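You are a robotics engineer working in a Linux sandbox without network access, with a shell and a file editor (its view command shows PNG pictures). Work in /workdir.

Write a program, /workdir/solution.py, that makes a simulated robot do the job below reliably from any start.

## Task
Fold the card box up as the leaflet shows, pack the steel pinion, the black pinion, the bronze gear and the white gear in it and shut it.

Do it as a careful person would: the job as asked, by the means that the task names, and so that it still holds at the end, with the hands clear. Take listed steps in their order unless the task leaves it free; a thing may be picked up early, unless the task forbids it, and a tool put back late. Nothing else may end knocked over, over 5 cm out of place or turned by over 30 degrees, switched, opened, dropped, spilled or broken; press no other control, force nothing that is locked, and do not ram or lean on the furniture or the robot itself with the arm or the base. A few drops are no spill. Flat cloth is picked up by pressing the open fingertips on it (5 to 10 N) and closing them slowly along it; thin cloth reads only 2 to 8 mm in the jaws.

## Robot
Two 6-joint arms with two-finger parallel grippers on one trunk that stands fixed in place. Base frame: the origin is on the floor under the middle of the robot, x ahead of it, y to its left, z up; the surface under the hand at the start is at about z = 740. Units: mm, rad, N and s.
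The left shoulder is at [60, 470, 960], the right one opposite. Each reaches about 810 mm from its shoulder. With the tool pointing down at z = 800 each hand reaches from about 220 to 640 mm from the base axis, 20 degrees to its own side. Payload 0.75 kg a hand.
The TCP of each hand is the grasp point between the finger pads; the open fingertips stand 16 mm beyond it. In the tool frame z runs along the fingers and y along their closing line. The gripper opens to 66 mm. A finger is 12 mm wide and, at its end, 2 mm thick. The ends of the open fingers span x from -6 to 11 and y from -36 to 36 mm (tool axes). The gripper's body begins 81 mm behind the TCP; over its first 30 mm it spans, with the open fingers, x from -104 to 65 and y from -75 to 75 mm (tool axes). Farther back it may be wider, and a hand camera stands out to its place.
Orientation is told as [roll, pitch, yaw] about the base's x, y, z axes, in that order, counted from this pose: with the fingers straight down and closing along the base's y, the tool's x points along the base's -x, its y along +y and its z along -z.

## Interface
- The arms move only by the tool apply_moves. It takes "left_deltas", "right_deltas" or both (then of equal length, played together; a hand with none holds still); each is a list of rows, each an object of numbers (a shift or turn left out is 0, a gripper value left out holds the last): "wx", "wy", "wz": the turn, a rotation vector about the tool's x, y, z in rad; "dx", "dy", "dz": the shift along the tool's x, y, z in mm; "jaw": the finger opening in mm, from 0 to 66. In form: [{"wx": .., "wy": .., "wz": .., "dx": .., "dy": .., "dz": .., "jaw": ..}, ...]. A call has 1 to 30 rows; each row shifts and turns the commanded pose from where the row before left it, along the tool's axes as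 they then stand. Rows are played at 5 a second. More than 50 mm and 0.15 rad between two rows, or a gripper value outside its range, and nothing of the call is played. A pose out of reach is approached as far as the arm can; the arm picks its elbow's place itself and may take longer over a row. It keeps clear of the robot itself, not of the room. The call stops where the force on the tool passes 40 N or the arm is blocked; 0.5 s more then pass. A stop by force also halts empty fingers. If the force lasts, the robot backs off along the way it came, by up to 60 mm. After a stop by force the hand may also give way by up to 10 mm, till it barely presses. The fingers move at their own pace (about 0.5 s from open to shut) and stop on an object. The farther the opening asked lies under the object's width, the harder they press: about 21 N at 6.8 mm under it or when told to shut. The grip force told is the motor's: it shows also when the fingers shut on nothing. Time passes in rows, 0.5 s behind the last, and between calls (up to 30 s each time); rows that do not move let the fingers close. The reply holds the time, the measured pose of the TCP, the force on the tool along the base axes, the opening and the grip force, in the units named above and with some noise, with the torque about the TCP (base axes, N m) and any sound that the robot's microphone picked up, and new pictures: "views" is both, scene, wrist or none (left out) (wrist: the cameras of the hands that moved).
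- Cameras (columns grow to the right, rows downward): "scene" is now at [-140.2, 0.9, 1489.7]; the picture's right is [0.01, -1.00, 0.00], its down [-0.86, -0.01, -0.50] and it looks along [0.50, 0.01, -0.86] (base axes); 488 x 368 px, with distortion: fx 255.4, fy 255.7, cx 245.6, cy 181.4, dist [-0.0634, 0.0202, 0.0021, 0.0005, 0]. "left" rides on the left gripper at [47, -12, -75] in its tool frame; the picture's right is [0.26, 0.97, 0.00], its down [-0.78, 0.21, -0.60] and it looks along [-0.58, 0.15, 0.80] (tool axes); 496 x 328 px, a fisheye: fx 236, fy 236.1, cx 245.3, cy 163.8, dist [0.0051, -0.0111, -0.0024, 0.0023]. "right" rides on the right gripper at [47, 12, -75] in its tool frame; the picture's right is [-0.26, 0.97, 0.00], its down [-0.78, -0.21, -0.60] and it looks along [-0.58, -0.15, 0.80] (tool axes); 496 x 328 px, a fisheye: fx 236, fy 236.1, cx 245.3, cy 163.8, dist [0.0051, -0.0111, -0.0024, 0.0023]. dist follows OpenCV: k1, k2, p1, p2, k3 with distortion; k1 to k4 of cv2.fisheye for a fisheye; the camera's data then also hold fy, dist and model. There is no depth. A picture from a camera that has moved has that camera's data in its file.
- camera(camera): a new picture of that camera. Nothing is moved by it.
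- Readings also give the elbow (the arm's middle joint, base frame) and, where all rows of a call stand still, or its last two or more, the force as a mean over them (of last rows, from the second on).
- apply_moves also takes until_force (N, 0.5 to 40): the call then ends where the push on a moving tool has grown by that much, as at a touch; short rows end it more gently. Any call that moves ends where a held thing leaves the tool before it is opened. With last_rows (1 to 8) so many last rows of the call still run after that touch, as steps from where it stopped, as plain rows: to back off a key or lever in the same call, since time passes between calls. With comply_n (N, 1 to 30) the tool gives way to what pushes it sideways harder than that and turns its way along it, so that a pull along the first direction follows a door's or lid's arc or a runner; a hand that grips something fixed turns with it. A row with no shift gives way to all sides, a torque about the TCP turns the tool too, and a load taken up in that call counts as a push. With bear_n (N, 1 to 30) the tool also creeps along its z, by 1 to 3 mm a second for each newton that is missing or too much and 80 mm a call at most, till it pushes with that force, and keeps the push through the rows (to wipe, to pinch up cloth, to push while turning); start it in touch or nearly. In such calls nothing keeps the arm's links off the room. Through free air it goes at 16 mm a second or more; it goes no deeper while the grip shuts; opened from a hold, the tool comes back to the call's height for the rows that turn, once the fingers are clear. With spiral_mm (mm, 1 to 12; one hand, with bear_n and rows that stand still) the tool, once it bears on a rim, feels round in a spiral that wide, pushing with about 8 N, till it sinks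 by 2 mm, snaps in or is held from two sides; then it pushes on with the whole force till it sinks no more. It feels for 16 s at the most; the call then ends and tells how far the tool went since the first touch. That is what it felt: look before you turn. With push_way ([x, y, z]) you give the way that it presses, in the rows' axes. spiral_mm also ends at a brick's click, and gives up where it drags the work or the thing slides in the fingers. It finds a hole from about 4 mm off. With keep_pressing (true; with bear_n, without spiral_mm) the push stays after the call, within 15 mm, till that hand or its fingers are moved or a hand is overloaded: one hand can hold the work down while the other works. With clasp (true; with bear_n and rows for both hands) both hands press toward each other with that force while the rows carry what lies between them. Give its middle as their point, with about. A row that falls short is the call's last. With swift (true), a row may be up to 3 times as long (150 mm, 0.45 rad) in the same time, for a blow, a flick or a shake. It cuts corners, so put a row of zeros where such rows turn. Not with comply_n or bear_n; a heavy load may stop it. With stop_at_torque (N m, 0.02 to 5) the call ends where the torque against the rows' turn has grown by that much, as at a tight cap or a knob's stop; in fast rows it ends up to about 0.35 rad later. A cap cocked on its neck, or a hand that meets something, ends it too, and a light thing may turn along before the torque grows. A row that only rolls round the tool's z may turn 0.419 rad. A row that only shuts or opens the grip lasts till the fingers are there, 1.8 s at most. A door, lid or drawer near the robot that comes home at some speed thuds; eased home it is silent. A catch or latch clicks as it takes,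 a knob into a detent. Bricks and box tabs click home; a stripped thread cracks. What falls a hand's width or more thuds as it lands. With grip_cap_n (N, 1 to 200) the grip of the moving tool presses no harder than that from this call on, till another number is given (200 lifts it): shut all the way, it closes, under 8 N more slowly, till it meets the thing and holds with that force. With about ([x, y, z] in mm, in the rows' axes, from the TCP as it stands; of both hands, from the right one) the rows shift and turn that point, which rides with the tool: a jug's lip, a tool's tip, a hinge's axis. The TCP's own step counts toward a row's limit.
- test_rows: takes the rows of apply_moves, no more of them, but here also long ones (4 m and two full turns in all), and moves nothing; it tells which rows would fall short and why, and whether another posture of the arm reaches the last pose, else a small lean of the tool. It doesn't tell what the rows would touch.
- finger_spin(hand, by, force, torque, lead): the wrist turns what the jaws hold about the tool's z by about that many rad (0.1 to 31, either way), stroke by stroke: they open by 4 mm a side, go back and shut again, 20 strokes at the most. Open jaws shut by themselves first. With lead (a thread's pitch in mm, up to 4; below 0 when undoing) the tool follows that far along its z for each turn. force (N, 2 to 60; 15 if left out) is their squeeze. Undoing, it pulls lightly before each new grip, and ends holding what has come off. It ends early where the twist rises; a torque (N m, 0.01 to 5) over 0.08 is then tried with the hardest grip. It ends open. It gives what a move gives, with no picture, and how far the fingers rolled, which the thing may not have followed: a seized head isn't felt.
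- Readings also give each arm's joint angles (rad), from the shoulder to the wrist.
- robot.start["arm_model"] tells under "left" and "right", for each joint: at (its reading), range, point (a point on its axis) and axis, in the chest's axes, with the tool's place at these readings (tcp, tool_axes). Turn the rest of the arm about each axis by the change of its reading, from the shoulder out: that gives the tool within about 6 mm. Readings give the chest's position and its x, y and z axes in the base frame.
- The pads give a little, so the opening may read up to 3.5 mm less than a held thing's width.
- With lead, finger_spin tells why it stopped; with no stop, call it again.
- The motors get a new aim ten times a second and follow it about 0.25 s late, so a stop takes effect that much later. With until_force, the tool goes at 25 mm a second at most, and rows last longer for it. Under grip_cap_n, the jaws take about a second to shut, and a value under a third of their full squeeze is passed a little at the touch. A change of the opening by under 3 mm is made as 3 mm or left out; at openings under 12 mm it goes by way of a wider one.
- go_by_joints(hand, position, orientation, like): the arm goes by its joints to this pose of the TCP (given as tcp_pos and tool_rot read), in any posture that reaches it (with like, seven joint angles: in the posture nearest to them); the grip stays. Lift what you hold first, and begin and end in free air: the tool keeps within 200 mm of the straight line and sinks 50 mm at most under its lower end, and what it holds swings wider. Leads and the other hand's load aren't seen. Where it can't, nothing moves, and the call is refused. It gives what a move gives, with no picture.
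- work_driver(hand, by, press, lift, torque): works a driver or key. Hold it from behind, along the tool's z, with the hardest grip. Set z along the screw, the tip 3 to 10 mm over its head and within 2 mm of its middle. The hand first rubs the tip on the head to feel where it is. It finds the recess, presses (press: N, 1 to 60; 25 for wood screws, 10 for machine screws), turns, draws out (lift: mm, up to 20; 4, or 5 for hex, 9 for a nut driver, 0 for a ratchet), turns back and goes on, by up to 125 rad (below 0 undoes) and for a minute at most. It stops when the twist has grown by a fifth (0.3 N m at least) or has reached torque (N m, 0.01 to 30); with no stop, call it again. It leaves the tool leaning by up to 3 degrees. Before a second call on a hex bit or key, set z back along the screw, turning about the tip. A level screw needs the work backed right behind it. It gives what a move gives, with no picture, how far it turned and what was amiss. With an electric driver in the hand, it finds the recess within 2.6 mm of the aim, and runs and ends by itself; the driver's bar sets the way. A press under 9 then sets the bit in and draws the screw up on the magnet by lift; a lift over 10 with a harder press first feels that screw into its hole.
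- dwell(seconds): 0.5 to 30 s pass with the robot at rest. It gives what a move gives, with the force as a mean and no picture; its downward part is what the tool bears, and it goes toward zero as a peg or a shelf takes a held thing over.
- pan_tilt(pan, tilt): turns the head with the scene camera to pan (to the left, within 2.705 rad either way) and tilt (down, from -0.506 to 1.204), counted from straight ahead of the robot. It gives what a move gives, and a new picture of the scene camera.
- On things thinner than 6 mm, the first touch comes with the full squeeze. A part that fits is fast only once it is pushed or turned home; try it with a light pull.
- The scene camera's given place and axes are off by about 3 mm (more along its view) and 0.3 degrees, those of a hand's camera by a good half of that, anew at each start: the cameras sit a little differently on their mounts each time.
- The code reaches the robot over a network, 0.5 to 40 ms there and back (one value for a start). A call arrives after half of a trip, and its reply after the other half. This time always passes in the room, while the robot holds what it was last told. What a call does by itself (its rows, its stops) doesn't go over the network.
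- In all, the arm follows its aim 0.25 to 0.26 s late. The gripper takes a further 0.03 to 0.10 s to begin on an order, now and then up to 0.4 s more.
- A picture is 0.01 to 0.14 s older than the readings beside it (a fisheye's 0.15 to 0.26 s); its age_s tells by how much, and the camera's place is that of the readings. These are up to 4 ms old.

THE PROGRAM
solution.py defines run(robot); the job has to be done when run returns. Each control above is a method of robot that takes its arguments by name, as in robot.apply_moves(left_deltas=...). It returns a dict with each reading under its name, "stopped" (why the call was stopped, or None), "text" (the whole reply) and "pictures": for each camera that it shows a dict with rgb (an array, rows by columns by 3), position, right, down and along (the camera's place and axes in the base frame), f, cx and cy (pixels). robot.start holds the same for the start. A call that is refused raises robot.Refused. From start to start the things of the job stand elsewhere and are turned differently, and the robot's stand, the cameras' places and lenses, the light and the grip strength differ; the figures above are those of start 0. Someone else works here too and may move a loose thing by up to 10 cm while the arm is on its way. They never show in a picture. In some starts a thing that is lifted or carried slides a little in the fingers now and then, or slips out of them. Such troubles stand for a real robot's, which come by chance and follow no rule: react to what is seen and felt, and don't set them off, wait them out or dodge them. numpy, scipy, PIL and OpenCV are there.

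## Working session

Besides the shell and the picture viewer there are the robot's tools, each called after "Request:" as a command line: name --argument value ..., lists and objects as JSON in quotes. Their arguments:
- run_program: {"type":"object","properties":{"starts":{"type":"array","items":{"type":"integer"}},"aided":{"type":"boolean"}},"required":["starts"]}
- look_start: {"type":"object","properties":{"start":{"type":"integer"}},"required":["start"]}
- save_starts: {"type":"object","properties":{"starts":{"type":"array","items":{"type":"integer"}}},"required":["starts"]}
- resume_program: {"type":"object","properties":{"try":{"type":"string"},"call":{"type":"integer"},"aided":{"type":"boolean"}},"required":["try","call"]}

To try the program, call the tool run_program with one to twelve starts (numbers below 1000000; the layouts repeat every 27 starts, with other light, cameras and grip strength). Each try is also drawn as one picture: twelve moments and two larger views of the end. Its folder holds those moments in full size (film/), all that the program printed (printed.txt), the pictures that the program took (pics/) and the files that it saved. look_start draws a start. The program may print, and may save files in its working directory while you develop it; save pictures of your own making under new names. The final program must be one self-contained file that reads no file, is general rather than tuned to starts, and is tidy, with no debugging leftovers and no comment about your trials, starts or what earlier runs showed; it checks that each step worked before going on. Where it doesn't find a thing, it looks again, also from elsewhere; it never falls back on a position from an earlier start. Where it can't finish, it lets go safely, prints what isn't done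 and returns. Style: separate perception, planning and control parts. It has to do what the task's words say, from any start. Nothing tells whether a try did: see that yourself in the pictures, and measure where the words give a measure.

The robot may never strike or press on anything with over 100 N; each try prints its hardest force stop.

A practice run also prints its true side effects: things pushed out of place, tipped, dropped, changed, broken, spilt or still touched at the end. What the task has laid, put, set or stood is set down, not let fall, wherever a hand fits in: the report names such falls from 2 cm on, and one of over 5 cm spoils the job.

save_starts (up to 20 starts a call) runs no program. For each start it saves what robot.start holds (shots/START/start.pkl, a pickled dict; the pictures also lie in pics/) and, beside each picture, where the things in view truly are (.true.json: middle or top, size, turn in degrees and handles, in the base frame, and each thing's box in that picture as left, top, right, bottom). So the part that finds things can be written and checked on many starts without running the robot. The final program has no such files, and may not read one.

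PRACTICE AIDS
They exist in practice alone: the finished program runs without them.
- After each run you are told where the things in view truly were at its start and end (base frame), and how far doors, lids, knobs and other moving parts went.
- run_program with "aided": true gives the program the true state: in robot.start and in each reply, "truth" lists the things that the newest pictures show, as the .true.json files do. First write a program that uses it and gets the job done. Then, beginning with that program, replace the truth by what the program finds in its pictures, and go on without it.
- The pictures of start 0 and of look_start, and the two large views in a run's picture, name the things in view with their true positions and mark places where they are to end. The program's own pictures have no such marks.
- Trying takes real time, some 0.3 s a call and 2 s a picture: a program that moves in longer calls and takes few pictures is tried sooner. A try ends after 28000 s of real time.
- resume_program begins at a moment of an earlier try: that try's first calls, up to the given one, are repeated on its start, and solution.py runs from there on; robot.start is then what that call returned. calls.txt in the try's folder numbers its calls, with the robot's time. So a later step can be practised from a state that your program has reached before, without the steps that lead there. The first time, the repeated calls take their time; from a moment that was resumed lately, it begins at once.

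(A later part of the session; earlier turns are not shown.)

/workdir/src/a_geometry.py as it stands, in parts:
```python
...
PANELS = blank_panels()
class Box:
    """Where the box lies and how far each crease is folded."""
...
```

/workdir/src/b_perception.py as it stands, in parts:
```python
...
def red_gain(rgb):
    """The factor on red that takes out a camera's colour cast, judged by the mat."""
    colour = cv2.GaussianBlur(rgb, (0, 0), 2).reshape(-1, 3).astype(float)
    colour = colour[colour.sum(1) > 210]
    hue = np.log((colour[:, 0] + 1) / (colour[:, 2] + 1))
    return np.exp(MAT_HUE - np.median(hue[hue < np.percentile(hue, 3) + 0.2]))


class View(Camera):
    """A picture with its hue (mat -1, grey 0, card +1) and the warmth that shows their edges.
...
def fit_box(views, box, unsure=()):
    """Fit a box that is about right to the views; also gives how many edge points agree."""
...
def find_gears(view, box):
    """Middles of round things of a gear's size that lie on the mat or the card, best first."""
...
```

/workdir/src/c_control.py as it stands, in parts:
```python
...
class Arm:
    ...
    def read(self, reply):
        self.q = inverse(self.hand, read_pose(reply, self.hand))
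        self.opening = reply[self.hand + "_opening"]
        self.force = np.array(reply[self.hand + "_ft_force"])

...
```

Request:
run_program --starts '[1000,1001,1002,1003,1004,1005,1006,1007,1008,1009,1010,1011]' --aided false

```text
start 1000: the program ran to its end; ended at 1127 s after 579 calls; force stops 0; side effects: none; picture: runs/071_start1000/film.png
truly, at the start (base frame, mm): card box middle [321.0, 70.0, 741.0], turned 18.0 degrees; steel pinion middle [481.0, 185.0, 749.0], turned -8.0 degrees; card box inside top [321.0, 72.0, 743.0], turned 18.0 degrees; black pinion middle [557.0, 154.0, 749.0], turned 122.0 degrees; bronze gear middle [533.0, 44.0, 749.0], turned -7.0 degrees; white gear middle [500.0, -116.0, 749.0], turned 119.0 degrees; card box left front ear middle [251.0, -65.0, 741.0], turned to -0.0 degrees (shut 90.0, open 0.0); card box right lid wing middle [349.0, 304.0, 741.0], turned to 0.0 degrees (shut 90.0, open 0.0); card box wall top middle [363.0, -62.0, 741.0], turned to -0.0 degrees (shut 90.0, open 0.0); card box front wall middle [354.0, -33.0, 741.0], turned to -0.0 degrees (shut 90.0, open 0.0); card box inner wall middle [372.0, -90.0, 741.0], turned to -0.0 degrees (shut 90.0, open 0.0); card box right back ear middle [392.0, 205.0, 741.0], turned to 0.0 degrees (shut 90.0, open 0.0); card box left side middle [218.0, 37.0, 741.0], turned to -0.0 degrees (shut 90.0, open 0.0); card box lid middle [257.0, 271.0, 741.0], turned to 0.0 degrees (shut 90.0, open 0.0); card box back wall middle [288.0, 173.0, 741.0], turned to -0.0 degrees (shut 90.0, open 0.0); card box lid flap middle [228.0, 365.0, 741.0], turned to 0.0 degrees (shut 90.0, open 0.0)
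truly, at the end (base frame, mm): steel pinion middle [327.0, -23.0, 752.0], turned -12.0 degrees
truly, parts that move: card box left front ear turns from 90 (shut) to 0 (open) degrees: -0 at the start, -62 to 146.8 on the way, 89.6 at the end; card box right lid wing turns from 90 (shut) to 0 (open) degrees: 0 at the start, 0 to 151.3 on the way, 89.7 at the end; card box wall top turns from 90 (shut) to 0 (open) degrees: -0 at the start, -0.4 to 97.2 on the way, 90.2 at the end; card box front wall turns from 90 (shut) to 0 (open) degrees: -0 at the start, -0.1 to 90.6 on the way, 89.5 at the end; card box inner wall turns from 90 (shut) to 0 (open) degrees: -0 at the start, -0 to 99.1 on the way, 89 at the end; card box right back ear turns from 90 (shut) to 0 (open) degrees: 0 at the start, -54.3 to 144.5 on the way, 89.5 at the end; card box left side turns from 90 (shut) to 0 (open) degrees: -0 at the start, -0 to 156 on the way, 90 at the end; card box lid turns from 90 (shut) to 0 (open) degrees: 0 at the start, -2 to 94.3 on the way, 94.3 at the end
The box is folded, packed and shut.

start 1001: the program ran to its end; ended at 1121 s after 592 calls; force stops 0; side effects: none; picture: runs/071_start1001/film.png
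truly, at the start (base frame, mm): card box middle [268.0, 33.0, 741.0], turned 21.0 degrees; steel pinion middle [494.0, 300.0, 749.0], turned -160.0 degrees; card box inside top [268.0, 35.0, 743.0], turned 21.0 degrees; black pinion middle [488.0, 176.0, 749.0], turned 0.0 degrees; bronze gear middle [506.0, 25.0, 749.0], turned 29.0 degrees; white gear middle [505.0, -100.0, 749.0], turned -116.0 degrees; card box front wall middle [307.0, -68.0, 741.0], turned to -0.0 degrees (shut 90.0, open 0.0); card box wall top middle [318.0, -96.0, 741.0], turned to -0.0 degrees (shut 90.0, open 0.0); card box right front ear middle [408.0, -28.0, 741.0], turned to -0.0 degrees (shut 90.0, open 0.0); card box inner wall middle [328.0, -123.0, 741.0], turned to -0.0 degrees (shut 90.0, open 0.0); card box right side middle [369.0, 72.0, 741.0], turned to -0.0 degrees (shut 90.0, open 0.0); card box left front ear middle [206.0, -106.0, 741.0], turned to -0.0 degrees (shut 90.0, open 0.0); card box right lid wing middle [282.0, 269.0, 741.0], turned to 0.0 degrees (shut 90.0, open 0.0); card box right back ear middle [330.0, 173.0, 741.0], turned to 0.0 degrees (shut 90.0, open 0.0); card box left side middle [167.0, -6.0, 741.0], turned to -0.0 degrees (shut 90.0, open 0.0); card box back wall middle [229.0, 134.0, 741.0], turned to -0.0 degrees (shut 90.0, open 0.0)
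truly, at the end (base frame, mm): black pinion middle [324.0, -11.0, 752.0], turned -2.0 degrees
truly, parts that move: card box front wall turns from 90 (shut) to 0 (open) degrees: -0 at the start, -0.1 to 90.6 on the way, 89.5 at the end; card box wall top turns from 90 (shut) to 0 (open) degrees: -0 at the start, -0.2 to 97.9 on the way, 91.2 at the end; card box right front ear turns from 90 (shut) to 0 (open) degrees: -0 at the start, -70.6 to 145.4 on the way, 89.6 at the end; card box inner wall turns from 90 (shut) to 0 (open) degrees: -0 at the start, -0 to 98.8 on the way, 88 at the end; card box right side turns from 90 (shut) to 0 (open) degrees: -0 at the start, -0 to 158.6 on the way, 89.9 at the end; card box left front ear turns from 90 (shut) to 0 (open) degrees: -0 at the start, -62.9 to 147.2 on the way, 89.6 at the end; card box right lid wing turns from 90 (shut) to 0 (open) degrees: 0 at the start, 0 to 150.1 on the way, 89.5 at the end; card box right back ear turns from 90 (shut) to 0 (open) degrees: 0 at the start, -70.6 to 147.8 on the way, 89.5 at the end
The box is folded, packed and shut.

start 1002: the program ran to its end; ended at 1480 s after 732 calls; force stops 0; side effects: none; picture: runs/071_start1002/film.png
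truly, at the start (base frame, mm): card box middle [270.0, 21.0, 741.0], turned -7.0 degrees; steel pinion middle [547.0, 135.0, 749.0], turned -158.0 degrees; card box inside top [271.0, 22.0, 743.0], turned -7.0 degrees; black pinion middle [518.0, 214.0, 749.0], turned -46.0 degrees; bronze gear middle [522.0, 19.0, 749.0], turned -79.0 degrees; white gear middle [442.0, -157.0, 749.0], turned 41.0 degrees; card box right lid wing middle [393.0, 222.0, 741.0], turned to 0.0 degrees (shut 90.0, open 0.0); card box lid middle [296.0, 230.0, 741.0], turned to 0.0 degrees (shut 90.0, open 0.0); card box right back ear middle [391.0, 114.0, 741.0], turned to 0.0 degrees (shut 90.0, open 0.0); card box back wall middle [284.0, 128.0, 741.0], turned to -0.0 degrees (shut 90.0, open 0.0); card box lid flap middle [308.0, 328.0, 741.0], turned to 0.0 degrees (shut 90.0, open 0.0); card box left lid wing middle [200.0, 245.0, 741.0], turned to 0.0 degrees (shut 90.0, open 0.0); card box right front ear middle [365.0, -99.0, 741.0], turned to -0.0 degrees (shut 90.0, open 0.0); card box left back ear middle [176.0, 140.0, 741.0], turned to 0.0 degrees (shut 90.0, open 0.0); card box front wall middle [257.0, -87.0, 741.0], turned to -0.0 degrees (shut 90.0, open 0.0); card box wall top middle [254.0, -116.0, 741.0], turned to -0.0 degrees (shut 90.0, open 0.0)
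truly, at the end (base frame, mm): card box middle [358.0, 9.0, 741.0], turned -1.0 degrees; steel pinion middle [325.0, 45.0, 752.0], turned -160.0 degrees; card box inside top [358.0, 11.0, 743.0], turned -1.0 degrees; black pinion middle [389.0, 44.0, 752.0], turned -43.0 degrees; bronze gear middle [570.0, 64.0, 749.0], turned -77.0 degrees; white gear middle [386.0, -14.0, 752.0], turned 41.0 degrees; card box lid flap middle [360.0, 241.0, 897.0], turned to 61.6 degrees (shut 90.0, open 0.0); card box lid middle [359.0, 190.0, 824.0], turned to 6.9 degrees (shut 90.0, open 0.0); card box left lid wing middle [282.0, 179.0, 842.0], turned to 90.3 degrees (shut 90.0, open 0.0); card box right lid wing middle [436.0, 178.0, 842.0], turned to 89.3 degrees (shut 90.0, open 0.0); card box back wall middle [359.0, 112.0, 757.0], turned to 35.6 degrees (shut 90.0, open 0.0)
truly, parts that move: card box right lid wing turns from 90 (shut) to 0 (open) degrees: 0 at the start, -0.1 to 151.4 on the way, 89.3 at the end; card box lid turns from 90 (shut) to 0 (open) degrees: 0 at the start, -2 to 20.8 on the way, 6.9 at the end; card box right back ear turns from 90 (shut) to 0 (open) degrees: 0 at the start, -52.6 to 146.5 on the way, 86.4 at the end; card box back wall turns from 90 (shut) to 0 (open) degrees: -0 at the start, -0.1 to 90.5 on the way, 35.6 at the end; card box lid flap turns from 90 (shut) to 0 (open) degrees: 0 at the start, -38.2 to 106.9 on the way, 61.6 at the end; card box left lid wing turns from 90 (shut) to 0 (open) degrees: 0 at the start, 0 to 151.4 on the way, 90.3 at the end; card box right front ear turns from 90 (shut) to 0 (open) degrees: -0 at the start, -52.7 to 147.6 on the way, 89.6 at the end; card box left back ear turns from 90 (shut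) to 0 (open) degrees: 0 at the start, -59.1 to 147.4 on the way, 86.8 at the end
setting the gears aside: no gear is in the fingers
packing the gears: a pose was out of reach
packing the gears: a pose was out of reach
packing the gears: a pose was out of reach
packing the gears: a pose was out of reach
packing the gears: a pose was out of reach
packing the gears: a pose was out of reach
packing the gears: a pose was out of reach
packing the gears: a pose was out of reach
packing the gears: a pose was out of reach
packing the gears: a pose was out of reach
packing the gears: a pose was out of reach
Not done: packing the gears and all that follows it (it did not work in several tries).

start 1003: the program ran to its end; ended at 1190 s after 624 calls; force stops 0; side effects: none; picture: runs/071_start1003/film.png
truly, at the start (base frame, mm): card box middle [314.0, -128.0, 741.0], turned -4.0 degrees; steel pinion middle [552.0, 177.0, 749.0], turned -133.0 degrees; card box inside top [315.0, -126.0, 743.0], turned -4.0 degrees; black pinion middle [550.0, 8.0, 749.0], turned 88.0 degrees; bronze gear middle [575.0, -92.0, 749.0], turned 60.0 degrees; white gear middle [495.0, -227.0, 749.0], turned -151.0 degrees; card box lid middle [329.0, 83.0, 741.0], turned to 0.0 degrees (shut 90.0, open 0.0); card box right lid wing middle [426.0, 80.0, 741.0], turned to 0.0 degrees (shut 90.0, open 0.0); card box lid flap middle [335.0, 181.0, 741.0], turned to 0.0 degrees (shut 90.0, open 0.0); card box left lid wing middle [232.0, 93.0, 741.0], turned to 0.0 degrees (shut 90.0, open 0.0); card box back wall middle [322.0, -20.0, 741.0], turned to -0.0 degrees (shut 90.0, open 0.0); card box right back ear middle [429.0, -28.0, 741.0], turned to 0.0 degrees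 (shut 90.0, open 0.0); card box left back ear middle [214.0, -13.0, 741.0], turned to 0.0 degrees (shut 90.0, open 0.0); card box front wall middle [307.0, -236.0, 741.0], turned to -0.0 degrees (shut 90.0, open 0.0); card box right side middle [422.0, -135.0, 741.0], turned to -0.0 degrees (shut 90.0, open 0.0); card box wall top middle [305.0, -266.0, 741.0], turned to -0.0 degrees (shut 90.0, open 0.0)
truly, at the end (base frame, mm): black pinion middle [320.0, 42.0, 752.0], turned 88.0 degrees
truly, parts that move: card box lid turns from 90 (shut) to 0 (open) degrees: 0 at the start, -5.6 to 92.1 on the way, 92.1 at the end; card box right lid wing turns from 90 (shut) to 0 (open) degrees: 0 at the start, 0 to 152.6 on the way, 89.8 at the end; card box lid flap turns from 90 (shut) to 0 (open) degrees: 0 at the start, -35.1 to 107.4 on the way, 87.5 at the end; card box left lid wing turns from 90 (shut) to 0 (open) degrees: 0 at the start, -0.3 to 151.4 on the way, 89.3 at the end; card box back wall turns from 90 (shut) to 0 (open) degrees: -0 at the start, -0.1 to 90.5 on the way, 87.6 at the end; card box right back ear turns from 90 (shut) to 0 (open) degrees: 0 at the start, -53.8 to 143.8 on the way, 89.5 at the end; card box left back ear turns from 90 (shut) to 0 (open) degrees: 0 at the start, -69 to 146.2 on the way, 86.2 at the end; card box front wall turns from 90 (shut) to 0 (open) degrees: -0 at the start, -0.1 to 90.5 on the way, 89.5 at the end
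setting the gears aside: stopped in row 8 (left hand): the held thing left the tool; the commanded pose is now the measured one
The box is folded, packed and shut.

start 1004: the program ran to its end; ended at 1165 s after 597 calls; force stops 0; side effects: none; picture: runs/071_start1004/film.png
truly, at the start (base frame, mm): card box middle [311.0, -100.0, 741.0], turned -23.0 degrees; steel pinion middle [532.0, 129.0, 749.0], turned 155.0 degrees; card box inside top [312.0, -99.0, 743.0], turned -23.0 degrees; black pinion middle [576.0, -1.0, 749.0], turned -48.0 degrees; bronze gear middle [578.0, -95.0, 749.0], turned 164.0 degrees; white gear middle [574.0, -184.0, 749.0], turned -124.0 degrees; card box lid middle [394.0, 94.0, 741.0], turned to 0.0 degrees (shut 90.0, open 0.0); card box right front ear middle [368.0, -242.0, 741.0], turned to -0.0 degrees (shut 90.0, open 0.0); card box back wall middle [354.0, -1.0, 741.0], turned to -0.0 degrees (shut 90.0, open 0.0); card box left lid wing middle [306.0, 135.0, 741.0], turned to 0.0 degrees (shut 90.0, open 0.0); card box right side middle [411.0, -143.0, 741.0], turned to -0.0 degrees (shut 90.0, open 0.0); card box left back ear middle [254.0, 41.0, 741.0], turned to 0.0 degrees (shut 90.0, open 0.0); card box right lid wing middle [485.0, 59.0, 741.0], turned to 0.0 degrees (shut 90.0, open 0.0); card box lid flap middle [433.0, 184.0, 741.0], turned to 0.0 degrees (shut 90.0, open 0.0); card box right back ear middle [453.0, -44.0, 741.0], turned to 0.0 degrees (shut 90.0, open 0.0); card box front wall middle [269.0, -200.0, 741.0], turned to -0.0 degrees (shut 90.0, open 0.0)
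truly, at the end (base frame, mm): steel pinion middle [321.0, 32.0, 752.0], turned 157.0 degrees
truly, parts that move: card box lid turns from 90 (shut) to 0 (open) degrees: 0 at the start, -1.7 to 91.1 on the way, 91.1 at the end; card box right front ear turns from 90 (shut) to 0 (open) degrees: -0 at the start, -67.8 to 147.6 on the way, 89.6 at the end; card box back wall turns from 90 (shut) to 0 (open) degrees: -0 at the start, -1.2 to 90.5 on the way, 87.5 at the end; card box left lid wing turns from 90 (shut) to 0 (open) degrees: 0 at the start, 0 to 152 on the way, 89.3 at the end; card box right side turns from 90 (shut) to 0 (open) degrees: -0 at the start, -0 to 157.8 on the way, 89.9 at the end; card box left back ear turns from 90 (shut) to 0 (open) degrees: 0 at the start, -67 to 147 on the way, 89.5 at the end; card box right lid wing turns from 90 (shut) to 0 (open) degrees: 0 at the start, 0 to 151.8 on the way, 89.3 at the end; card box lid flap turns from 90 (shut) to 0 (open) degrees: 0 at the start, -36.5 to 112 on the way, 88.4 at the end
The box is folded, packed and shut.

start 1005: the program ran to its end; ended at 1191 s after 611 calls; force stops 0; side effects: none; picture: runs/071_start1005/film.png
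truly, at the start (base frame, mm): card box middle [307.0, -43.0, 741.0], turned 30.0 degrees; steel pinion middle [496.0, 214.0, 749.0], turned -101.0 degrees; card box inside top [306.0, -42.0, 743.0], turned 30.0 degrees; black pinion middle [531.0, 133.0, 749.0], turned 158.0 degrees; bronze gear middle [532.0, 1.0, 749.0], turned -80.0 degrees; white gear middle [533.0, -75.0, 749.0], turned 6.0 degrees; card box front wall middle [361.0, -138.0, 741.0], turned to -0.0 degrees (shut 90.0, open 0.0); card box wall top middle [376.0, -163.0, 741.0], turned to -0.0 degrees (shut 90.0, open 0.0); card box inner wall middle [390.0, -189.0, 741.0], turned to -0.0 degrees (shut 90.0, open 0.0); card box left front ear middle [267.0, -190.0, 741.0], turned to -0.0 degrees (shut 90.0, open 0.0); card box right front ear middle [454.0, -83.0, 741.0], turned to -0.0 degrees (shut 90.0, open 0.0); card box left side middle [213.0, -97.0, 741.0], turned to -0.0 degrees (shut 90.0, open 0.0); card box right side middle [401.0, 10.0, 741.0], turned to -0.0 degrees (shut 90.0, open 0.0); card box right lid wing middle [285.0, 191.0, 741.0], turned to 0.0 degrees (shut 90.0, open 0.0); card box right back ear middle [348.0, 103.0, 741.0], turned to 0.0 degrees (shut 90.0, open 0.0); card box back wall middle [254.0, 50.0, 741.0], turned to -0.0 degrees (shut 90.0, open 0.0)
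truly, at the end (base frame, mm): bronze gear middle [337.0, -19.0, 752.0], turned -81.0 degrees
truly, parts that move: card box front wall turns from 90 (shut) to 0 (open) degrees: -0 at the start, -0.1 to 90.5 on the way, 89.5 at the end; card box wall top turns from 90 (shut) to 0 (open) degrees: -0 at the start, -0.2 to 97.9 on the way, 90.5 at the end; card box inner wall turns from 90 (shut) to 0 (open) degrees: -0 at the start, -0 to 98.7 on the way, 88.7 at the end; card box left front ear turns from 90 (shut) to 0 (open) degrees: -0 at the start, -63.4 to 147.5 on the way, 89.6 at the end; card box right front ear turns from 90 (shut) to 0 (open) degrees: -0 at the start, -62.4 to 146.6 on the way, 89.6 at the end; card box left side turns from 90 (shut) to 0 (open) degrees: -0 at the start, -0 to 156.4 on the way, 90.5 at the end; card box right side turns from 90 (shut) to 0 (open) degrees: -0 at the start, -0 to 156.2 on the way, 89.8 at the end; card box right lid wing turns from 90 (shut) to 0 (open) degrees: 0 at the start, 0 to 151.1 on the way, 89 at the end
setting the gears aside: the gear is no longer there
The box is folded, packed and shut.

start 1006: the program ran to its end; ended at 1102 s after 575 calls; force stops 0; side effects: none; picture: runs/071_start1006/film.png
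truly, at the start (base frame, mm): card box middle [332.0, -46.0, 741.0], turned 11.0 degrees; steel pinion middle [472.0, 158.0, 749.0], turned 116.0 degrees; card box inside top [332.0, -44.0, 743.0], turned 11.0 degrees; black pinion middle [499.0, 48.0, 749.0], turned -167.0 degrees; bronze gear middle [491.0, -34.0, 749.0], turned -73.0 degrees; white gear middle [495.0, -233.0, 749.0], turned -177.0 degrees; card box lid middle [291.0, 161.0, 741.0], turned to 0.0 degrees (shut 90.0, open 0.0); card box right lid wing middle [385.0, 184.0, 741.0], turned to 0.0 degrees (shut 90.0, open 0.0); card box front wall middle [354.0, -152.0, 741.0], turned to 0.0 degrees (shut 90.0, open 0.0); card box back wall middle [311.0, 61.0, 741.0], turned to -0.0 degrees (shut 90.0, open 0.0); card box wall top middle [360.0, -181.0, 741.0], turned to 0.0 degrees (shut 90.0, open 0.0); card box left front ear middle [248.0, -172.0, 741.0], turned to -0.0 degrees (shut 90.0, open 0.0); card box inner wall middle [366.0, -210.0, 741.0], turned to 0.0 degrees (shut 90.0, open 0.0); card box right back ear middle [417.0, 81.0, 742.0], turned to 0.0 degrees (shut 90.0, open 0.0); card box lid flap middle [271.0, 258.0, 741.0], turned to 0.0 degrees (shut 90.0, open 0.0); card box left lid wing middle [194.0, 145.0, 741.0], turned to 0.0 degrees (shut 90.0, open 0.0)
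truly, at the end (base frame, mm): steel pinion middle [335.0, 51.0, 752.0], turned 116.0 degrees
truly, parts that move: card box lid turns from 90 (shut) to 0 (open) degrees: 0 at the start, -1.8 to 92.5 on the way, 92.5 at the end; card box right lid wing turns from 90 (shut) to 0 (open) degrees: 0 at the start, 0 to 151.5 on the way, 89.4 at the end; card box front wall turns from 90 (shut) to 0 (open) degrees: 0 at the start, -0.1 to 90.5 on the way, 89.5 at the end; card box back wall turns from 90 (shut) to 0 (open) degrees: -0 at the start, -0.5 to 90.5 on the way, 87.6 at the end; card box wall top turns from 90 (shut) to 0 (open) degrees: 0 at the start, -0.3 to 97.8 on the way, 89.5 at the end; card box left front ear turns from 90 (shut) to 0 (open) degrees: -0 at the start, -64 to 146.5 on the way, 89.6 at the end; card box inner wall turns from 90 (shut) to 0 (open) degrees: 0 at the start, 0 to 98.5 on the way, 89.7 at the end; card box right back ear turns from 90 (shut) to 0 (open) degrees: 0 at the start, -45.4 to 145.8 on the way, 89.5 at the end
The box is folded, packed and shut.

start 1007: the program ran to its end; ended at 1117 s after 592 calls; force stops 0; side effects: none; picture: runs/071_start1007/film.png
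truly, at the start (base frame, mm): card box middle [297.0, -62.0, 741.0], turned 2.0 degrees; steel pinion middle [549.0, 44.0, 749.0], turned -165.0 degrees; card box inside top [297.0, -60.0, 743.0], turned 2.0 degrees; black pinion middle [475.0, 0.0, 749.0], turned 10.0 degrees; bronze gear middle [437.0, -301.0, 749.0], turned 117.0 degrees; white gear middle [511.0, -140.0, 749.0], turned 42.0 degrees; card box right back ear middle [400.0, 50.0, 741.0], turned to 0.0 degrees (shut 90.0, open 0.0); card box back wall middle [292.0, 47.0, 741.0], turned to -0.0 degrees (shut 90.0, open 0.0); card box right side middle [405.0, -57.0, 741.0], turned to -0.0 degrees (shut 90.0, open 0.0); card box right lid wing middle [385.0, 157.0, 741.0], turned to 0.0 degrees (shut 90.0, open 0.0); card box lid middle [288.0, 149.0, 741.0], turned to 0.0 degrees (shut 90.0, open 0.0); card box left back ear middle [185.0, 41.0, 741.0], turned to 0.0 degrees (shut 90.0, open 0.0); card box left lid wing middle [191.0, 149.0, 741.0], turned to 0.0 degrees (shut 90.0, open 0.0); card box inner wall middle [304.0, -229.0, 741.0], turned to -0.0 degrees (shut 90.0, open 0.0); card box left side middle [189.0, -66.0, 741.0], turned to -0.0 degrees (shut 90.0, open 0.0); card box wall top middle [303.0, -200.0, 741.0], turned to -0.0 degrees (shut 90.0, open 0.0)
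truly, at the end (base frame, mm): steel pinion middle [360.0, 36.0, 752.0], turned -164.0 degrees
truly, parts that move: card box right back ear turns from 90 (shut) to 0 (open) degrees: 0 at the start, -70 to 145.1 on the way, 89.5 at the end; card box back wall turns from 90 (shut) to 0 (open) degrees: -0 at the start, -1.7 to 90.6 on the way, 87.5 at the end; card box right side turns from 90 (shut) to 0 (open) degrees: -0 at the start, -0 to 158.5 on the way, 90.4 at the end; card box right lid wing turns from 90 (shut) to 0 (open) degrees: 0 at the start, 0 to 152.2 on the way, 89.8 at the end; card box lid turns from 90 (shut) to 0 (open) degrees: 0 at the start, -2 to 91.2 on the way, 91.1 at the end; card box left back ear turns from 90 (shut) to 0 (open) degrees: 0 at the start, -67.8 to 145.7 on the way, 86.1 at the end; card box left lid wing turns from 90 (shut) to 0 (open) degrees: 0 at the start, 0 to 150.7 on the way, 89 at the end; card box inner wall turns from 90 (shut) to 0 (open) degrees: -0 at the start, -0 to 98.9 on the way, 89.6 at the end
The box is folded, packed and shut.

start 1008: the program ran to its end; ended at 1152 s after 597 calls; force stops 0; side effects: none; picture: runs/071_start1008/film.png
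truly, at the start (base frame, mm): card box middle [289.0, -8.0, 741.0], turned -29.0 degrees; steel pinion middle [546.0, 78.0, 749.0], turned 76.0 degrees; card box inside top [289.0, -7.0, 743.0], turned -29.0 degrees; black pinion middle [517.0, 230.0, 749.0], turned 18.0 degrees; bronze gear middle [504.0, -19.0, 749.0], turned 160.0 degrees; white gear middle [500.0, -100.0, 749.0], turned 42.0 degrees; card box right front ear middle [331.0, -155.0, 741.0], turned to 0.0 degrees (shut 90.0, open 0.0); card box right side middle [383.0, -61.0, 741.0], turned to 0.0 degrees (shut 90.0, open 0.0); card box lid flap middle [439.0, 262.0, 741.0], turned to 0.0 degrees (shut 90.0, open 0.0); card box lid middle [391.0, 176.0, 741.0], turned to -0.0 degrees (shut 90.0, open 0.0); card box left lid wing middle [307.0, 227.0, 741.0], turned to 0.0 degrees (shut 90.0, open 0.0); card box front wall middle [236.0, -103.0, 742.0], turned to 0.0 degrees (shut 90.0, open 0.0); card box wall top middle [222.0, -129.0, 742.0], turned to 0.0 degrees (shut 90.0, open 0.0); card box inner wall middle [207.0, -155.0, 742.0], turned to 0.0 degrees (shut 90.0, open 0.0); card box right lid wing middle [478.0, 132.0, 741.0], turned to 0.0 degrees (shut 90.0, open 0.0); card box right back ear middle [435.0, 33.0, 741.0], turned to 0.0 degrees (shut 90.0, open 0.0)
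truly, at the end (base frame, mm): black pinion middle [326.0, 47.0, 752.0], turned 18.0 degrees
truly, parts that move: card box right front ear turns from 90 (shut) to 0 (open) degrees: 0 at the start, -47.8 to 146 on the way, 89.6 at the end; card box right side turns from 90 (shut) to 0 (open) degrees: 0 at the start, 0 to 151.7 on the way, 90 at the end; card box lid flap turns from 90 (shut) to 0 (open) degrees: 0 at the start, -37.1 to 118.9 on the way, 87.4 at the end; card box lid turns from 90 (shut) to 0 (open) degrees: -0 at the start, -1.9 to 92.3 on the way, 92.3 at the end; card box left lid wing turns from 90 (shut) to 0 (open) degrees: 0 at the start, 0 to 151.1 on the way, 89.2 at the end; card box front wall turns from 90 (shut) to 0 (open) degrees: 0 at the start, -0.1 to 90.5 on the way, 89.5 at the end; card box wall top turns from 90 (shut) to 0 (open) degrees: 0 at the start, -0.2 to 97.9 on the way, 90.4 at the end; card box inner wall turns from 90 (shut) to 0 (open) degrees: 0 at the start, 0 to 98.4 on the way, 88.8 at the end
setting the gears aside: the gear is no longer there
The box is folded, packed and shut.

start 1009: the program ran to its end; ended at 1153 s after 594 calls; force stops 0; side effects: none; picture: runs/071_start1009/film.png
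truly, at the start (base frame, mm): card box middle [328.0, 145.0, 741.0], turned -11.0 degrees; steel pinion middle [531.0, 211.0, 749.0], turned -154.0 degrees; card box inside top [328.0, 146.0, 743.0], turned -11.0 degrees; black pinion middle [523.0, 341.0, 749.0], turned 129.0 degrees; bronze gear middle [571.0, 60.0, 749.0], turned -51.0 degrees; white gear middle [567.0, -117.0, 749.0], turned 142.0 degrees; card box inner wall middle [297.0, -20.0, 741.0], turned to -0.0 degrees (shut 90.0, open 0.0); card box wall top middle [302.0, 9.0, 741.0], turned to -0.0 degrees (shut 90.0, open 0.0); card box right front ear middle [414.0, 19.0, 741.0], turned to -0.0 degrees (shut 90.0, open 0.0); card box front wall middle [308.0, 38.0, 741.0], turned to -0.0 degrees (shut 90.0, open 0.0); card box left front ear middle [202.0, 59.0, 741.0], turned to -0.0 degrees (shut 90.0, open 0.0); card box lid middle [367.0, 352.0, 741.0], turned to 0.0 degrees (shut 90.0, open 0.0); card box back wall middle [348.0, 251.0, 741.0], turned to -0.0 degrees (shut 90.0, open 0.0); card box right side middle [434.0, 125.0, 741.0], turned to -0.0 degrees (shut 90.0, open 0.0); card box left lid wing middle [272.0, 374.0, 741.0], turned to 0.0 degrees (shut 90.0, open 0.0); card box left back ear middle [242.0, 270.0, 741.0], turned to 0.0 degrees (shut 90.0, open 0.0)
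truly, at the end (base frame, mm): bronze gear middle [321.0, -11.0, 752.0], turned -51.0 degrees
truly, parts that move: card box inner wall turns from 90 (shut) to 0 (open) degrees: -0 at the start, -0 to 98.9 on the way, 87.7 at the end; card box wall top turns from 90 (shut) to 0 (open) degrees: -0 at the start, -0.4 to 97.7 on the way, 91.5 at the end; card box right front ear turns from 90 (shut) to 0 (open) degrees: -0 at the start, -41.5 to 145.9 on the way, 89.6 at the end; card box front wall turns from 90 (shut) to 0 (open) degrees: -0 at the start, -0.1 to 90.5 on the way, 89.5 at the end; card box left front ear turns from 90 (shut) to 0 (open) degrees: -0 at the start, -70 to 147.3 on the way, 89.6 at the end; card box lid turns from 90 (shut) to 0 (open) degrees: 0 at the start, -8 to 93.3 on the way, 93.3 at the end; card box back wall turns from 90 (shut) to 0 (open) degrees: -0 at the start, -1 to 90.5 on the way, 87.7 at the end; card box right side turns from 90 (shut) to 0 (open) degrees: -0 at the start, -0 to 150.2 on the way, 89.9 at the end
folding the near wing: stopped in row 1 (left hand): the held thing left the tool; the commanded pose is now the measured one
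The box is folded, packed and shut.

start 1010: the program ran to its end; ended at 1137 s after 592 calls; force stops 0; side effects: none; picture: runs/071_start1010/film.png
truly, at the start (base frame, mm): card box middle [342.0, -103.0, 741.0], turned 9.0 degrees; steel pinion middle [508.0, 215.0, 749.0], turned -77.0 degrees; card box inside top [342.0, -101.0, 743.0], turned 9.0 degrees; black pinion middle [473.0, 148.0, 749.0], turned -107.0 degrees; bronze gear middle [500.0, -1.0, 749.0], turned -25.0 degrees; white gear middle [521.0, -77.0, 749.0], turned 4.0 degrees; card box lid middle [308.0, 105.0, 741.0], turned to 0.0 degrees (shut 90.0, open 0.0); card box right lid wing middle [403.0, 125.0, 741.0], turned to 0.0 degrees (shut 90.0, open 0.0); card box front wall middle [360.0, -210.0, 741.0], turned to -0.0 degrees (shut 90.0, open 0.0); card box left side middle [235.0, -121.0, 741.0], turned to -0.0 degrees (shut 90.0, open 0.0); card box lid flap middle [291.0, 202.0, 741.0], turned to 0.0 degrees (shut 90.0, open 0.0); card box wall top middle [365.0, -239.0, 741.0], turned to -0.0 degrees (shut 90.0, open 0.0); card box left front ear middle [253.0, -227.0, 741.0], turned to -0.0 degrees (shut 90.0, open 0.0); card box back wall middle [324.0, 4.0, 741.0], turned to -0.0 degrees (shut 90.0, open 0.0); card box right side middle [449.0, -85.0, 741.0], turned to -0.0 degrees (shut 90.0, open 0.0); card box left lid wing middle [211.0, 93.0, 741.0], turned to 0.0 degrees (shut 90.0, open 0.0)
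truly, at the end (base frame, mm): steel pinion middle [327.0, 47.0, 752.0], turned -76.0 degrees
truly, parts that move: card box lid turns from 90 (shut) to 0 (open) degrees: 0 at the start, -1.9 to 93.2 on the way, 93.2 at the end; card box right lid wing turns from 90 (shut) to 0 (open) degrees: 0 at the start, 0 to 151.2 on the way, 89.3 at the end; card box front wall turns from 90 (shut) to 0 (open) degrees: -0 at the start, -0.1 to 90.5 on the way, 89.5 at the end; card box left side turns from 90 (shut) to 0 (open) degrees: -0 at the start, -0 to 154.8 on the way, 89.8 at the end; card box lid flap turns from 90 (shut) to 0 (open) degrees: 0 at the start, -35.2 to 113.9 on the way, 86.6 at the end; card box wall top turns from 90 (shut) to 0 (open) degrees: -0 at the start, -0.2 to 97.6 on the way, 90.3 at the end; card box left front ear turns from 90 (shut) to 0 (open) degrees: -0 at the start, -58.1 to 146.2 on the way, 89.6 at the end; card box back wall turns from 90 (shut) to 0 (open) degrees: -0 at the start, -0.3 to 90.5 on the way, 87.7 at the end
packing the gears: no gear is in the fingers
The box is folded, packed and shut.

start 1011: the program ran to its end; ended at 1112 s after 574 calls; force stops 0; side effects: none; picture: runs/071_start1011/film.png
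truly, at the start (base frame, mm): card box middle [315.0, 109.0, 741.0], turned 16.0 degrees; steel pinion middle [520.0, 81.0, 749.0], turned 63.0 degrees; card box inside top [315.0, 111.0, 743.0], turned 16.0 degrees; black pinion middle [536.0, 279.0, 749.0], turned 7.0 degrees; bronze gear middle [506.0, -2.0, 749.0], turned 14.0 degrees; white gear middle [462.0, -153.0, 749.0], turned 142.0 degrees; card box right back ear middle [389.0, 243.0, 741.0], turned to 0.0 degrees (shut 90.0, open 0.0); card box back wall middle [285.0, 213.0, 741.0], turned to -0.0 degrees (shut 90.0, open 0.0); card box right lid wing middle [349.0, 342.0, 741.0], turned to 0.0 degrees (shut 90.0, open 0.0); card box right side middle [419.0, 139.0, 741.0], turned to -0.0 degrees (shut 90.0, open 0.0); card box lid middle [256.0, 312.0, 741.0], turned to 0.0 degrees (shut 90.0, open 0.0); card box left front ear middle [241.0, -24.0, 741.0], turned to -0.0 degrees (shut 90.0, open 0.0); card box wall top middle [354.0, -23.0, 741.0], turned to -0.0 degrees (shut 90.0, open 0.0); card box inner wall middle [362.0, -52.0, 741.0], turned to -0.0 degrees (shut 90.0, open 0.0); card box front wall middle [345.0, 5.0, 741.0], turned to -0.0 degrees (shut 90.0, open 0.0); card box left back ear middle [181.0, 182.0, 741.0], turned to 0.0 degrees (shut 90.0, open 0.0)
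truly, at the end (base frame, mm): steel pinion middle [334.0, 42.0, 752.0], turned 61.0 degrees
truly, parts that move: card box right back ear turns from 90 (shut) to 0 (open) degrees: 0 at the start, -71.7 to 147.2 on the way, 89.5 at the end; card box back wall turns from 90 (shut) to 0 (open) degrees: -0 at the start, -0.1 to 90.6 on the way, 87.6 at the end; card box right lid wing turns from 90 (shut) to 0 (open) degrees: 0 at the start, 0 to 152.1 on the way, 89.3 at the end; card box right side turns from 90 (shut) to 0 (open) degrees: -0 at the start, -0 to 159 on the way, 90 at the end; card box lid turns from 90 (shut) to 0 (open) degrees: 0 at the start, -9.4 to 92.9 on the way, 92.9 at the end; card box left front ear turns from 90 (shut) to 0 (open) degrees: -0 at the start, -59.5 to 146.8 on the way, 89.6 at the end; card box wall top turns from 90 (shut) to 0 (open) degrees: -0 at the start, -0.8 to 97.8 on the way, 91.6 at the end; card box inner wall turns from 90 (shut) to 0 (open) degrees: -0 at the start, -0 to 98.5 on the way, 87.6 at the end
The box is folded, packed and shut.
```

```bash
cd /workdir; cp -r src bak/src_071; cp solution.py bak/solution_071.py; ls runs/071_start1002 | head; ls runs/071_start1002/pics | wc -l; grep -n -i "reach\|stopped" runs/071_start1002/calls.txt | head -20; sed -n 1,3p runs/071_start1002/calls.txt | cut -c1-300; wc -l runs/071_start1002/calls.txt
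```

```text
calls.txt
film
film.png
pics
printed.txt
solution.py
268
1 2.8 s apply_moves
2 3.5 s go_by_joints
3 4.2 s go_by_joints
732 runs/071_start1002/calls.txt
```

View /workdir/runs/071_start1002/film.png

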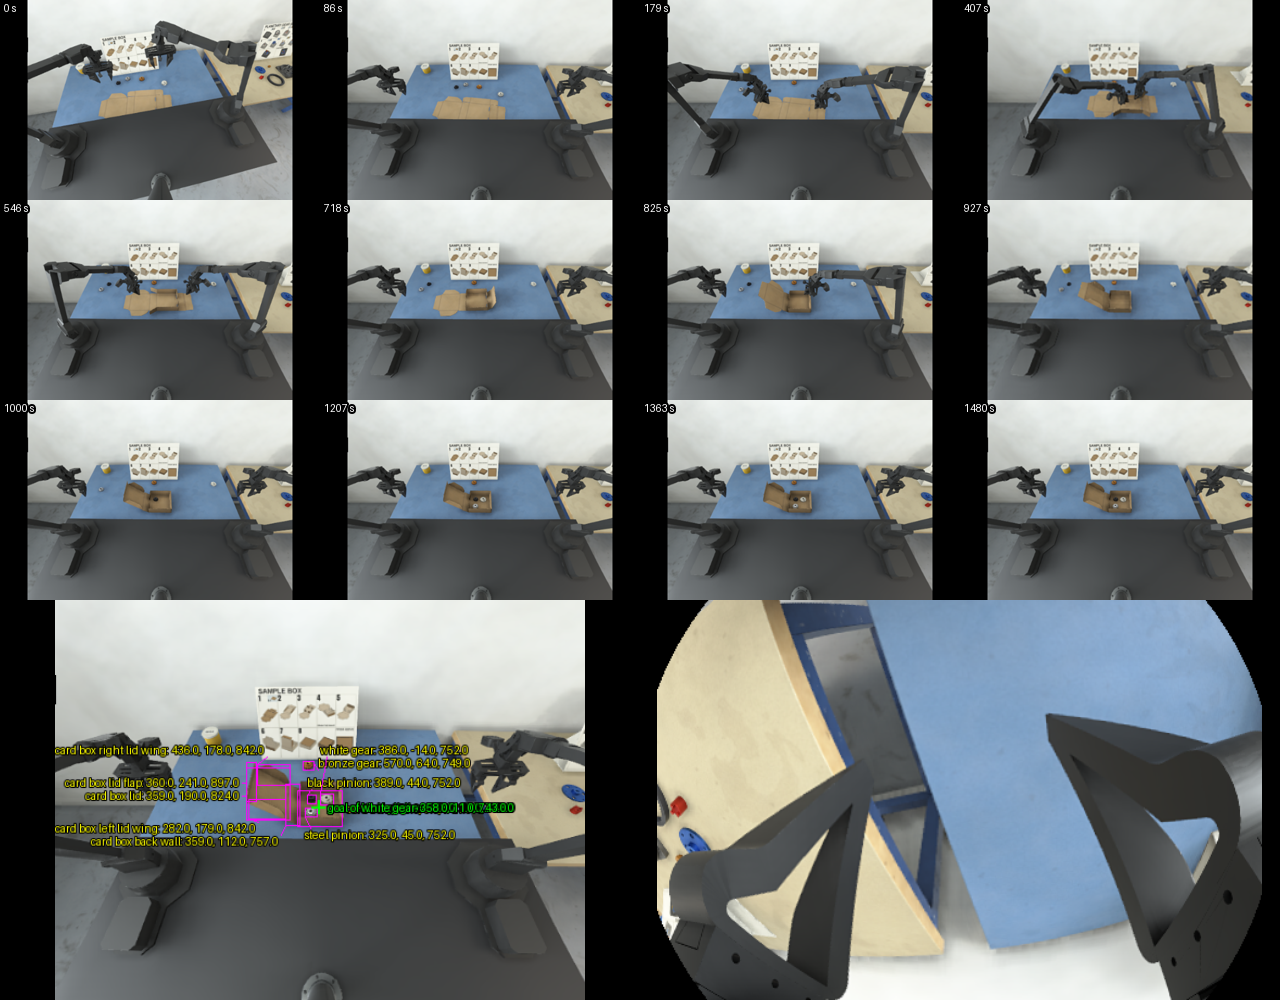

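```bash
cd /workdir && ls runs/071_start1002/pics | grep png | tail -60 | tr '\n' ' '; echo; sed -n 600,660p runs/071_start1002/calls.txt | tr '\n' ';'; cat runs/071_start1002/pics/$(ls runs/071_start1002/pics | grep json | tail -1) | head -c 900; cat mont.py tools_up.py | head -40
```

```text
555_scene.png 557_right.png 568_scene.png 570_left.png 585_scene.png 587_right.png 590_left.png 593_right.png 596_right.png 602_scene.png 604_right.png 607_left.png 610_right.png 613_right.png 619_scene.png 621_right.png 624_left.png 627_right.png 630_right.png 636_scene.png 638_right.png 641_left.png 644_right.png 647_right.png 653_scene.png 655_right.png 658_left.png 661_right.png 664_right.png 670_scene.png 672_right.png 675_left.png 678_right.png 681_right.png 687_scene.png 689_right.png 692_left.png 695_right.png 698_right.png 704_scene.png 706_right.png 709_left.png 712_right.png 715_right.png 721_scene.png 723_right.png 726_left.png 729_right.png 732_right.png 738_scene.png 740_right.png 743_left.png 746_right.png 749_right.png 755_scene.png 757_right.png 760_left.png 763_right.png 766_right.png 772_scene.png 
600 1181.0 s apply_moves;601 1181.0 s camera;602 1184.4 s apply_moves;603 1188.3 s apply_moves;604 1188.3 s camera;605 1191.7 s apply_moves;606 1196.0 s apply_moves;607 1196.0 s camera;608 1199.8 s apply_moves;609 1202.2 s apply_moves;610 1203.3 s apply_moves;611 1206.1 s apply_moves;612 1206.8 s go_by_joints;613 1206.8 s camera;614 1211.8 s apply_moves;615 1211.8 s camera;616 1216.0 s apply_moves;617 1219.9 s apply_moves;618 1219.9 s camera;619 1223.3 s apply_moves;620 1227.2 s apply_moves;621 1227.2 s camera;622 1230.5 s apply_moves;623 1234.9 s apply_moves;624 1234.9 s camera;625 1238.6 s apply_moves;626 1241.1 s apply_moves;627 1242.2 s apply_moves;628 1245.0 s apply_moves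;629 1245.7 s go_by_joints;630 1245.7 s camera;631 1250.8 s apply_moves;632 1250.8 s camera;633 1254.9 s apply_moves;634 1258.9 s apply_moves;635 1258.9 s camera;636 1262.2 s apply_moves;637 1266.2 s apply_moves;638 1266.2 s camera;639 1269.5 s apply_moves;640 1273.9 s apply_moves;641 1273.9 s camera;642 1277.6 s apply_moves;643 1280.1 s apply_moves;644 1281.3 s apply_moves;645 1284.0 s apply_moves;646 1284.8 s go_by_joints;647 1284.8 s camera;648 1289.8 s apply_moves;649 1289.8 s camera;650 1294.0 s apply_moves;651 1298.0 s apply_moves;652 1298.0 s camera;653 1301.3 s apply_moves;654 1305.3 s apply_moves;655 1305.3 s camera;656 1308.6 s apply_moves;657 1313.0 s apply_moves;658 1313.0 s camera;659 1316.7 s apply_moves;660 1319.2 s apply_moves;{"position": [-134.3, 0.1, 1496.3], "right": [0.0006, -1.0, 0.0], "down": [-0.8132, -0.0005, -0.582], "along": [0.5819, 0.0003, -0.8132], "f": 216.0, "cx": 245.6, "cy": 181.4, "fy": 216.3, "dist": [-0.0634, 0.0202, 0.0021, 0.0005, 0], "model": "radial", "age_s": 0.042}import sys, cv2, numpy as np, os
# usage: mont.py out cols scale rot180(0/1) files...
out=sys.argv[1]; cols=int(sys.argv[2]); s=float(sys.argv[3]); rot=int(sys.argv[4])
ims=[]
for f in sys.argv[5:]:
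    im=cv2.imread(f)
    if rot and ('left' in os.path.basename(f) or 'right' in os.path.basename(f)): im=im[::-1,::-1]
    im=cv2.resize(im,None,fx=s,fy=s,interpolation=cv2.INTER_CUBIC if s>1 else cv2.INTER_AREA)
    cv2.putText(im,os.path.basename(f)[:-4],(3,14),0,0.5,(0,255,255),1)
    ims.append(im)
H=max(i.shape[0] for i in ims); W=max(i.shape[1] for i in ims)
ims=[cv2.copyMakeBorder(i,0,H-i.shape[0],0,W-i.shape[1],0) for i in ims]
while len(ims)%cols: ims.append(ims[0]*0)
cv2.imwrite(out,np.vstack([np.hstack(ims[r*cols:r*cols+cols]) for r in range(len(ims)//cols)]))
import sys, cv2
# usage: up.py in out scale [x0 y0 x1 y1]
im=cv2.imread(sys.argv[1]); s=float(sys.argv[3])
if len(sys.argv)>4:
    x0,y0,x1,y1=map(int,sys.argv[4:8]); im=im[y0:y1,x0:x1]
cv2.imwrite(sys.argv[2],cv2.resize(im,None,fx=s,fy=s,interpolation=cv2.INTER_CUBIC))
```

```bash
cd /workdir && P=runs/071_start1002/pics; python tools_up.py $P/602_scene.png tmp/a.png 5 170 110 330 230; python mont.py tmp/b.png 2 1.0 1 $P/604_right.png $P/607_left.png $P/610_right.png $P/613_right.png; python - <<'EOF'
import cv2,numpy as np
a=cv2.imread('/workdir/tmp/a.png'); b=cv2.imread('/workdir/tmp/b.png')
W=max(a.shape[1],b.shape[1]); f=lambda i:cv2.copyMakeBorder(i,0,0,0,W-i.shape[1],0)
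cv2.imwrite('/workdir/tmp/c.png',np.vstack([f(a),f(b)]))
EOF
ls $P | grep png | head -50 | tr '\n' ' '
```

```text
000_left.png 000_right.png 000_scene.png 004_scene.png 005_scene.png 007_left.png 010_left.png 012_left.png 015_left.png 017_left.png 020_left.png 022_left.png 025_left.png 027_left.png 030_left.png 034_right.png 036_right.png 039_right.png 041_right.png 044_right.png 046_right.png 049_right.png 051_right.png 054_right.png 056_right.png 059_scene.png 060_scene.png 061_scene.png 063_left.png 079_scene.png 081_right.png 098_scene.png 100_left.png 116_scene.png 118_left.png 130_scene.png 132_scene.png 142_scene.png 144_scene.png 154_scene.png 157_scene.png 200_scene.png 202_left.png 206_scene.png 216_scene.png 218_scene.png 227_scene.png 230_scene.png 271_scene.png 273_right.png 
```

View /workdir/tmp/c.png

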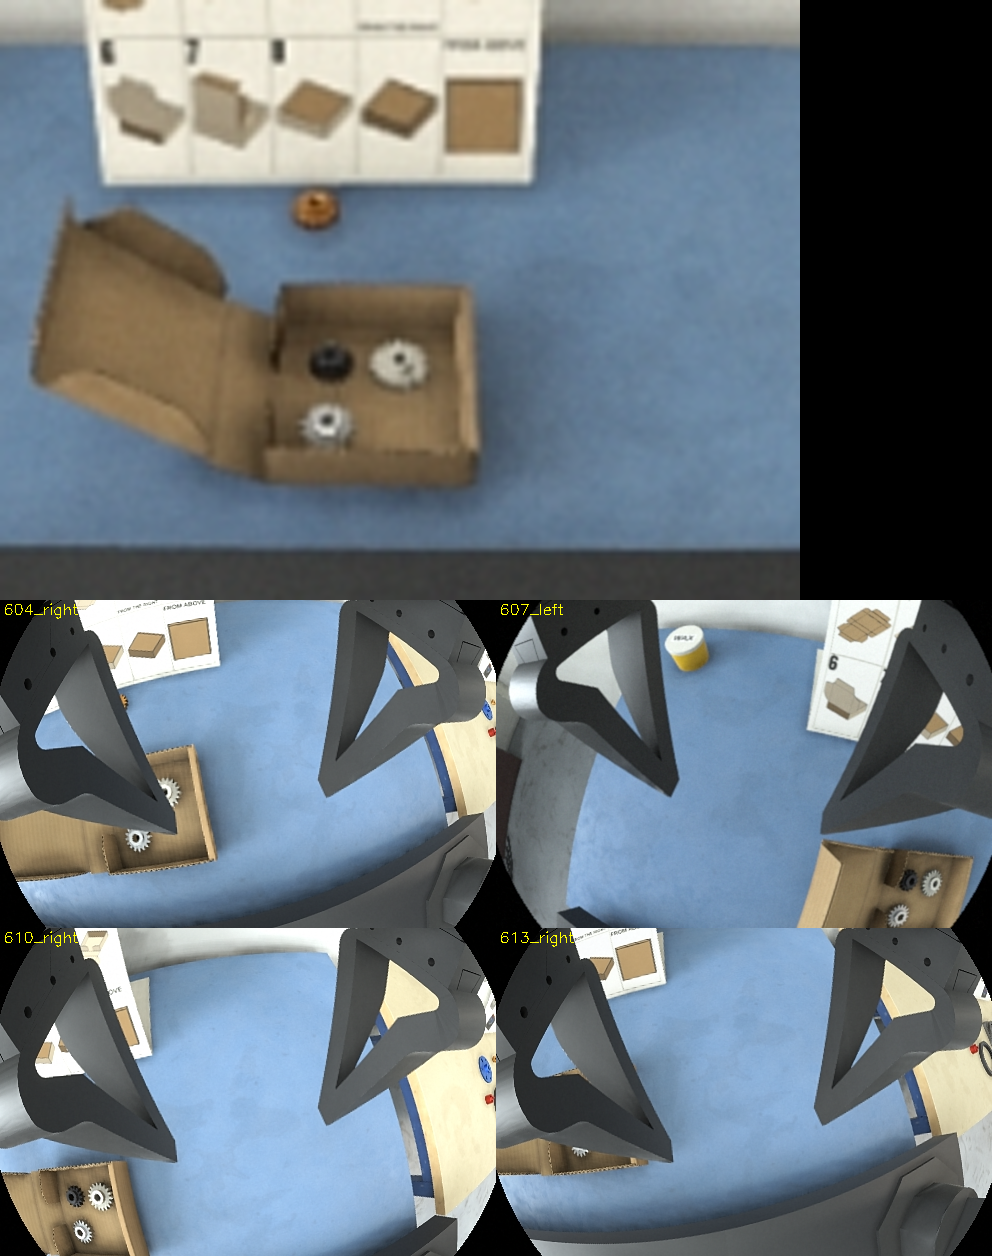

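```bash
cd /workdir && cat > tmp/g1.py <<'EOF'
import sys,glob,json
exec(''.join(open(f).read() for f in sorted(glob.glob('/workdir/src/*.py'))))
np.set_printoptions(precision=1,suppress=True)
def load(p,name):
    d=json.load(open(p+'.json')); d['rgb']=cv2.imread(p+'.png')[...,::-1].copy()
    return View(d,red_gain(d['rgb']),'scene')
P='runs/071_start1002/pics/'
ang={n:90 for n in PANELS if n!='floor'}; ang.update({'back':36,'lid':7,'flap':61})
box=Box((358,9,np.radians(-1)),ang)
if __name__=='__main__':
  for n in ('602_scene','604_right','607_left','610_right','613_right'):
    v=load(P+n,n)
    b=fit_box([v],box)[0] if 'scene' in n else box
    print(n,find_gears(v,b))
EOF
python tmp/g1.py; ls tmp/*.py | tr '\n' ' '; grep -l find_gears tmp/*.py dev/*.py; ls runs/06[5-9]*/look_* runs/070*/look_* | wc -l
```

```text
602_scene [array([397.4, -15.6]), array([335.8,  44. ]), array([402.2,  43.1])]
604_right [array([ 175. , -582.9])]
607_left [array([382. ,  -7.5]), array([320.1,  49.9]), array([385.4,  46.7]), array([165.6, 545.7])]
610_right [array([393.5, -20.7]), array([334.2,  38.7]), array([398.3,  36. ]), array([ 196.7, -590.8]), array([ 276.8, -597.4])]
613_right [array([ 240.9, -597. ])]
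tmp/c1.py tmp/col.py tmp/crop.py tmp/d1.py tmp/d2.py tmp/d3.py tmp/d4.py tmp/d5.py tmp/dry45.py tmp/fit1.py tmp/fit2.py tmp/fk.py tmp/fr.py tmp/fr2.py tmp/fr3.py tmp/g1.py tmp/geo.py tmp/hand.py tmp/p1.py tmp/p10.py tmp/p2.py tmp/p3.py tmp/p4.py tmp/p5.py tmp/p6.py tmp/p7.py tmp/p8.py tmp/p9.py tmp/q1.py tmp/q2.py tmp/q3.py tmp/r1.py tmp/r2.py tmp/r3.py tmp/r4.py tmp/t1.py tmp/t2.py tmp/t3.py tmp/t4.py tmp/t5.py tmp/tidy.py tmp/top.py tmp/w1.py tmp/dry45.py
tmp/g1.py
tmp/p4.py
tmp/p6.py
tmp/p7.py
tmp/p8.py
tmp/p9.py
tmp/t2.py
tmp/t5.py
dev/dry.py
dev/f1.py
1396
```

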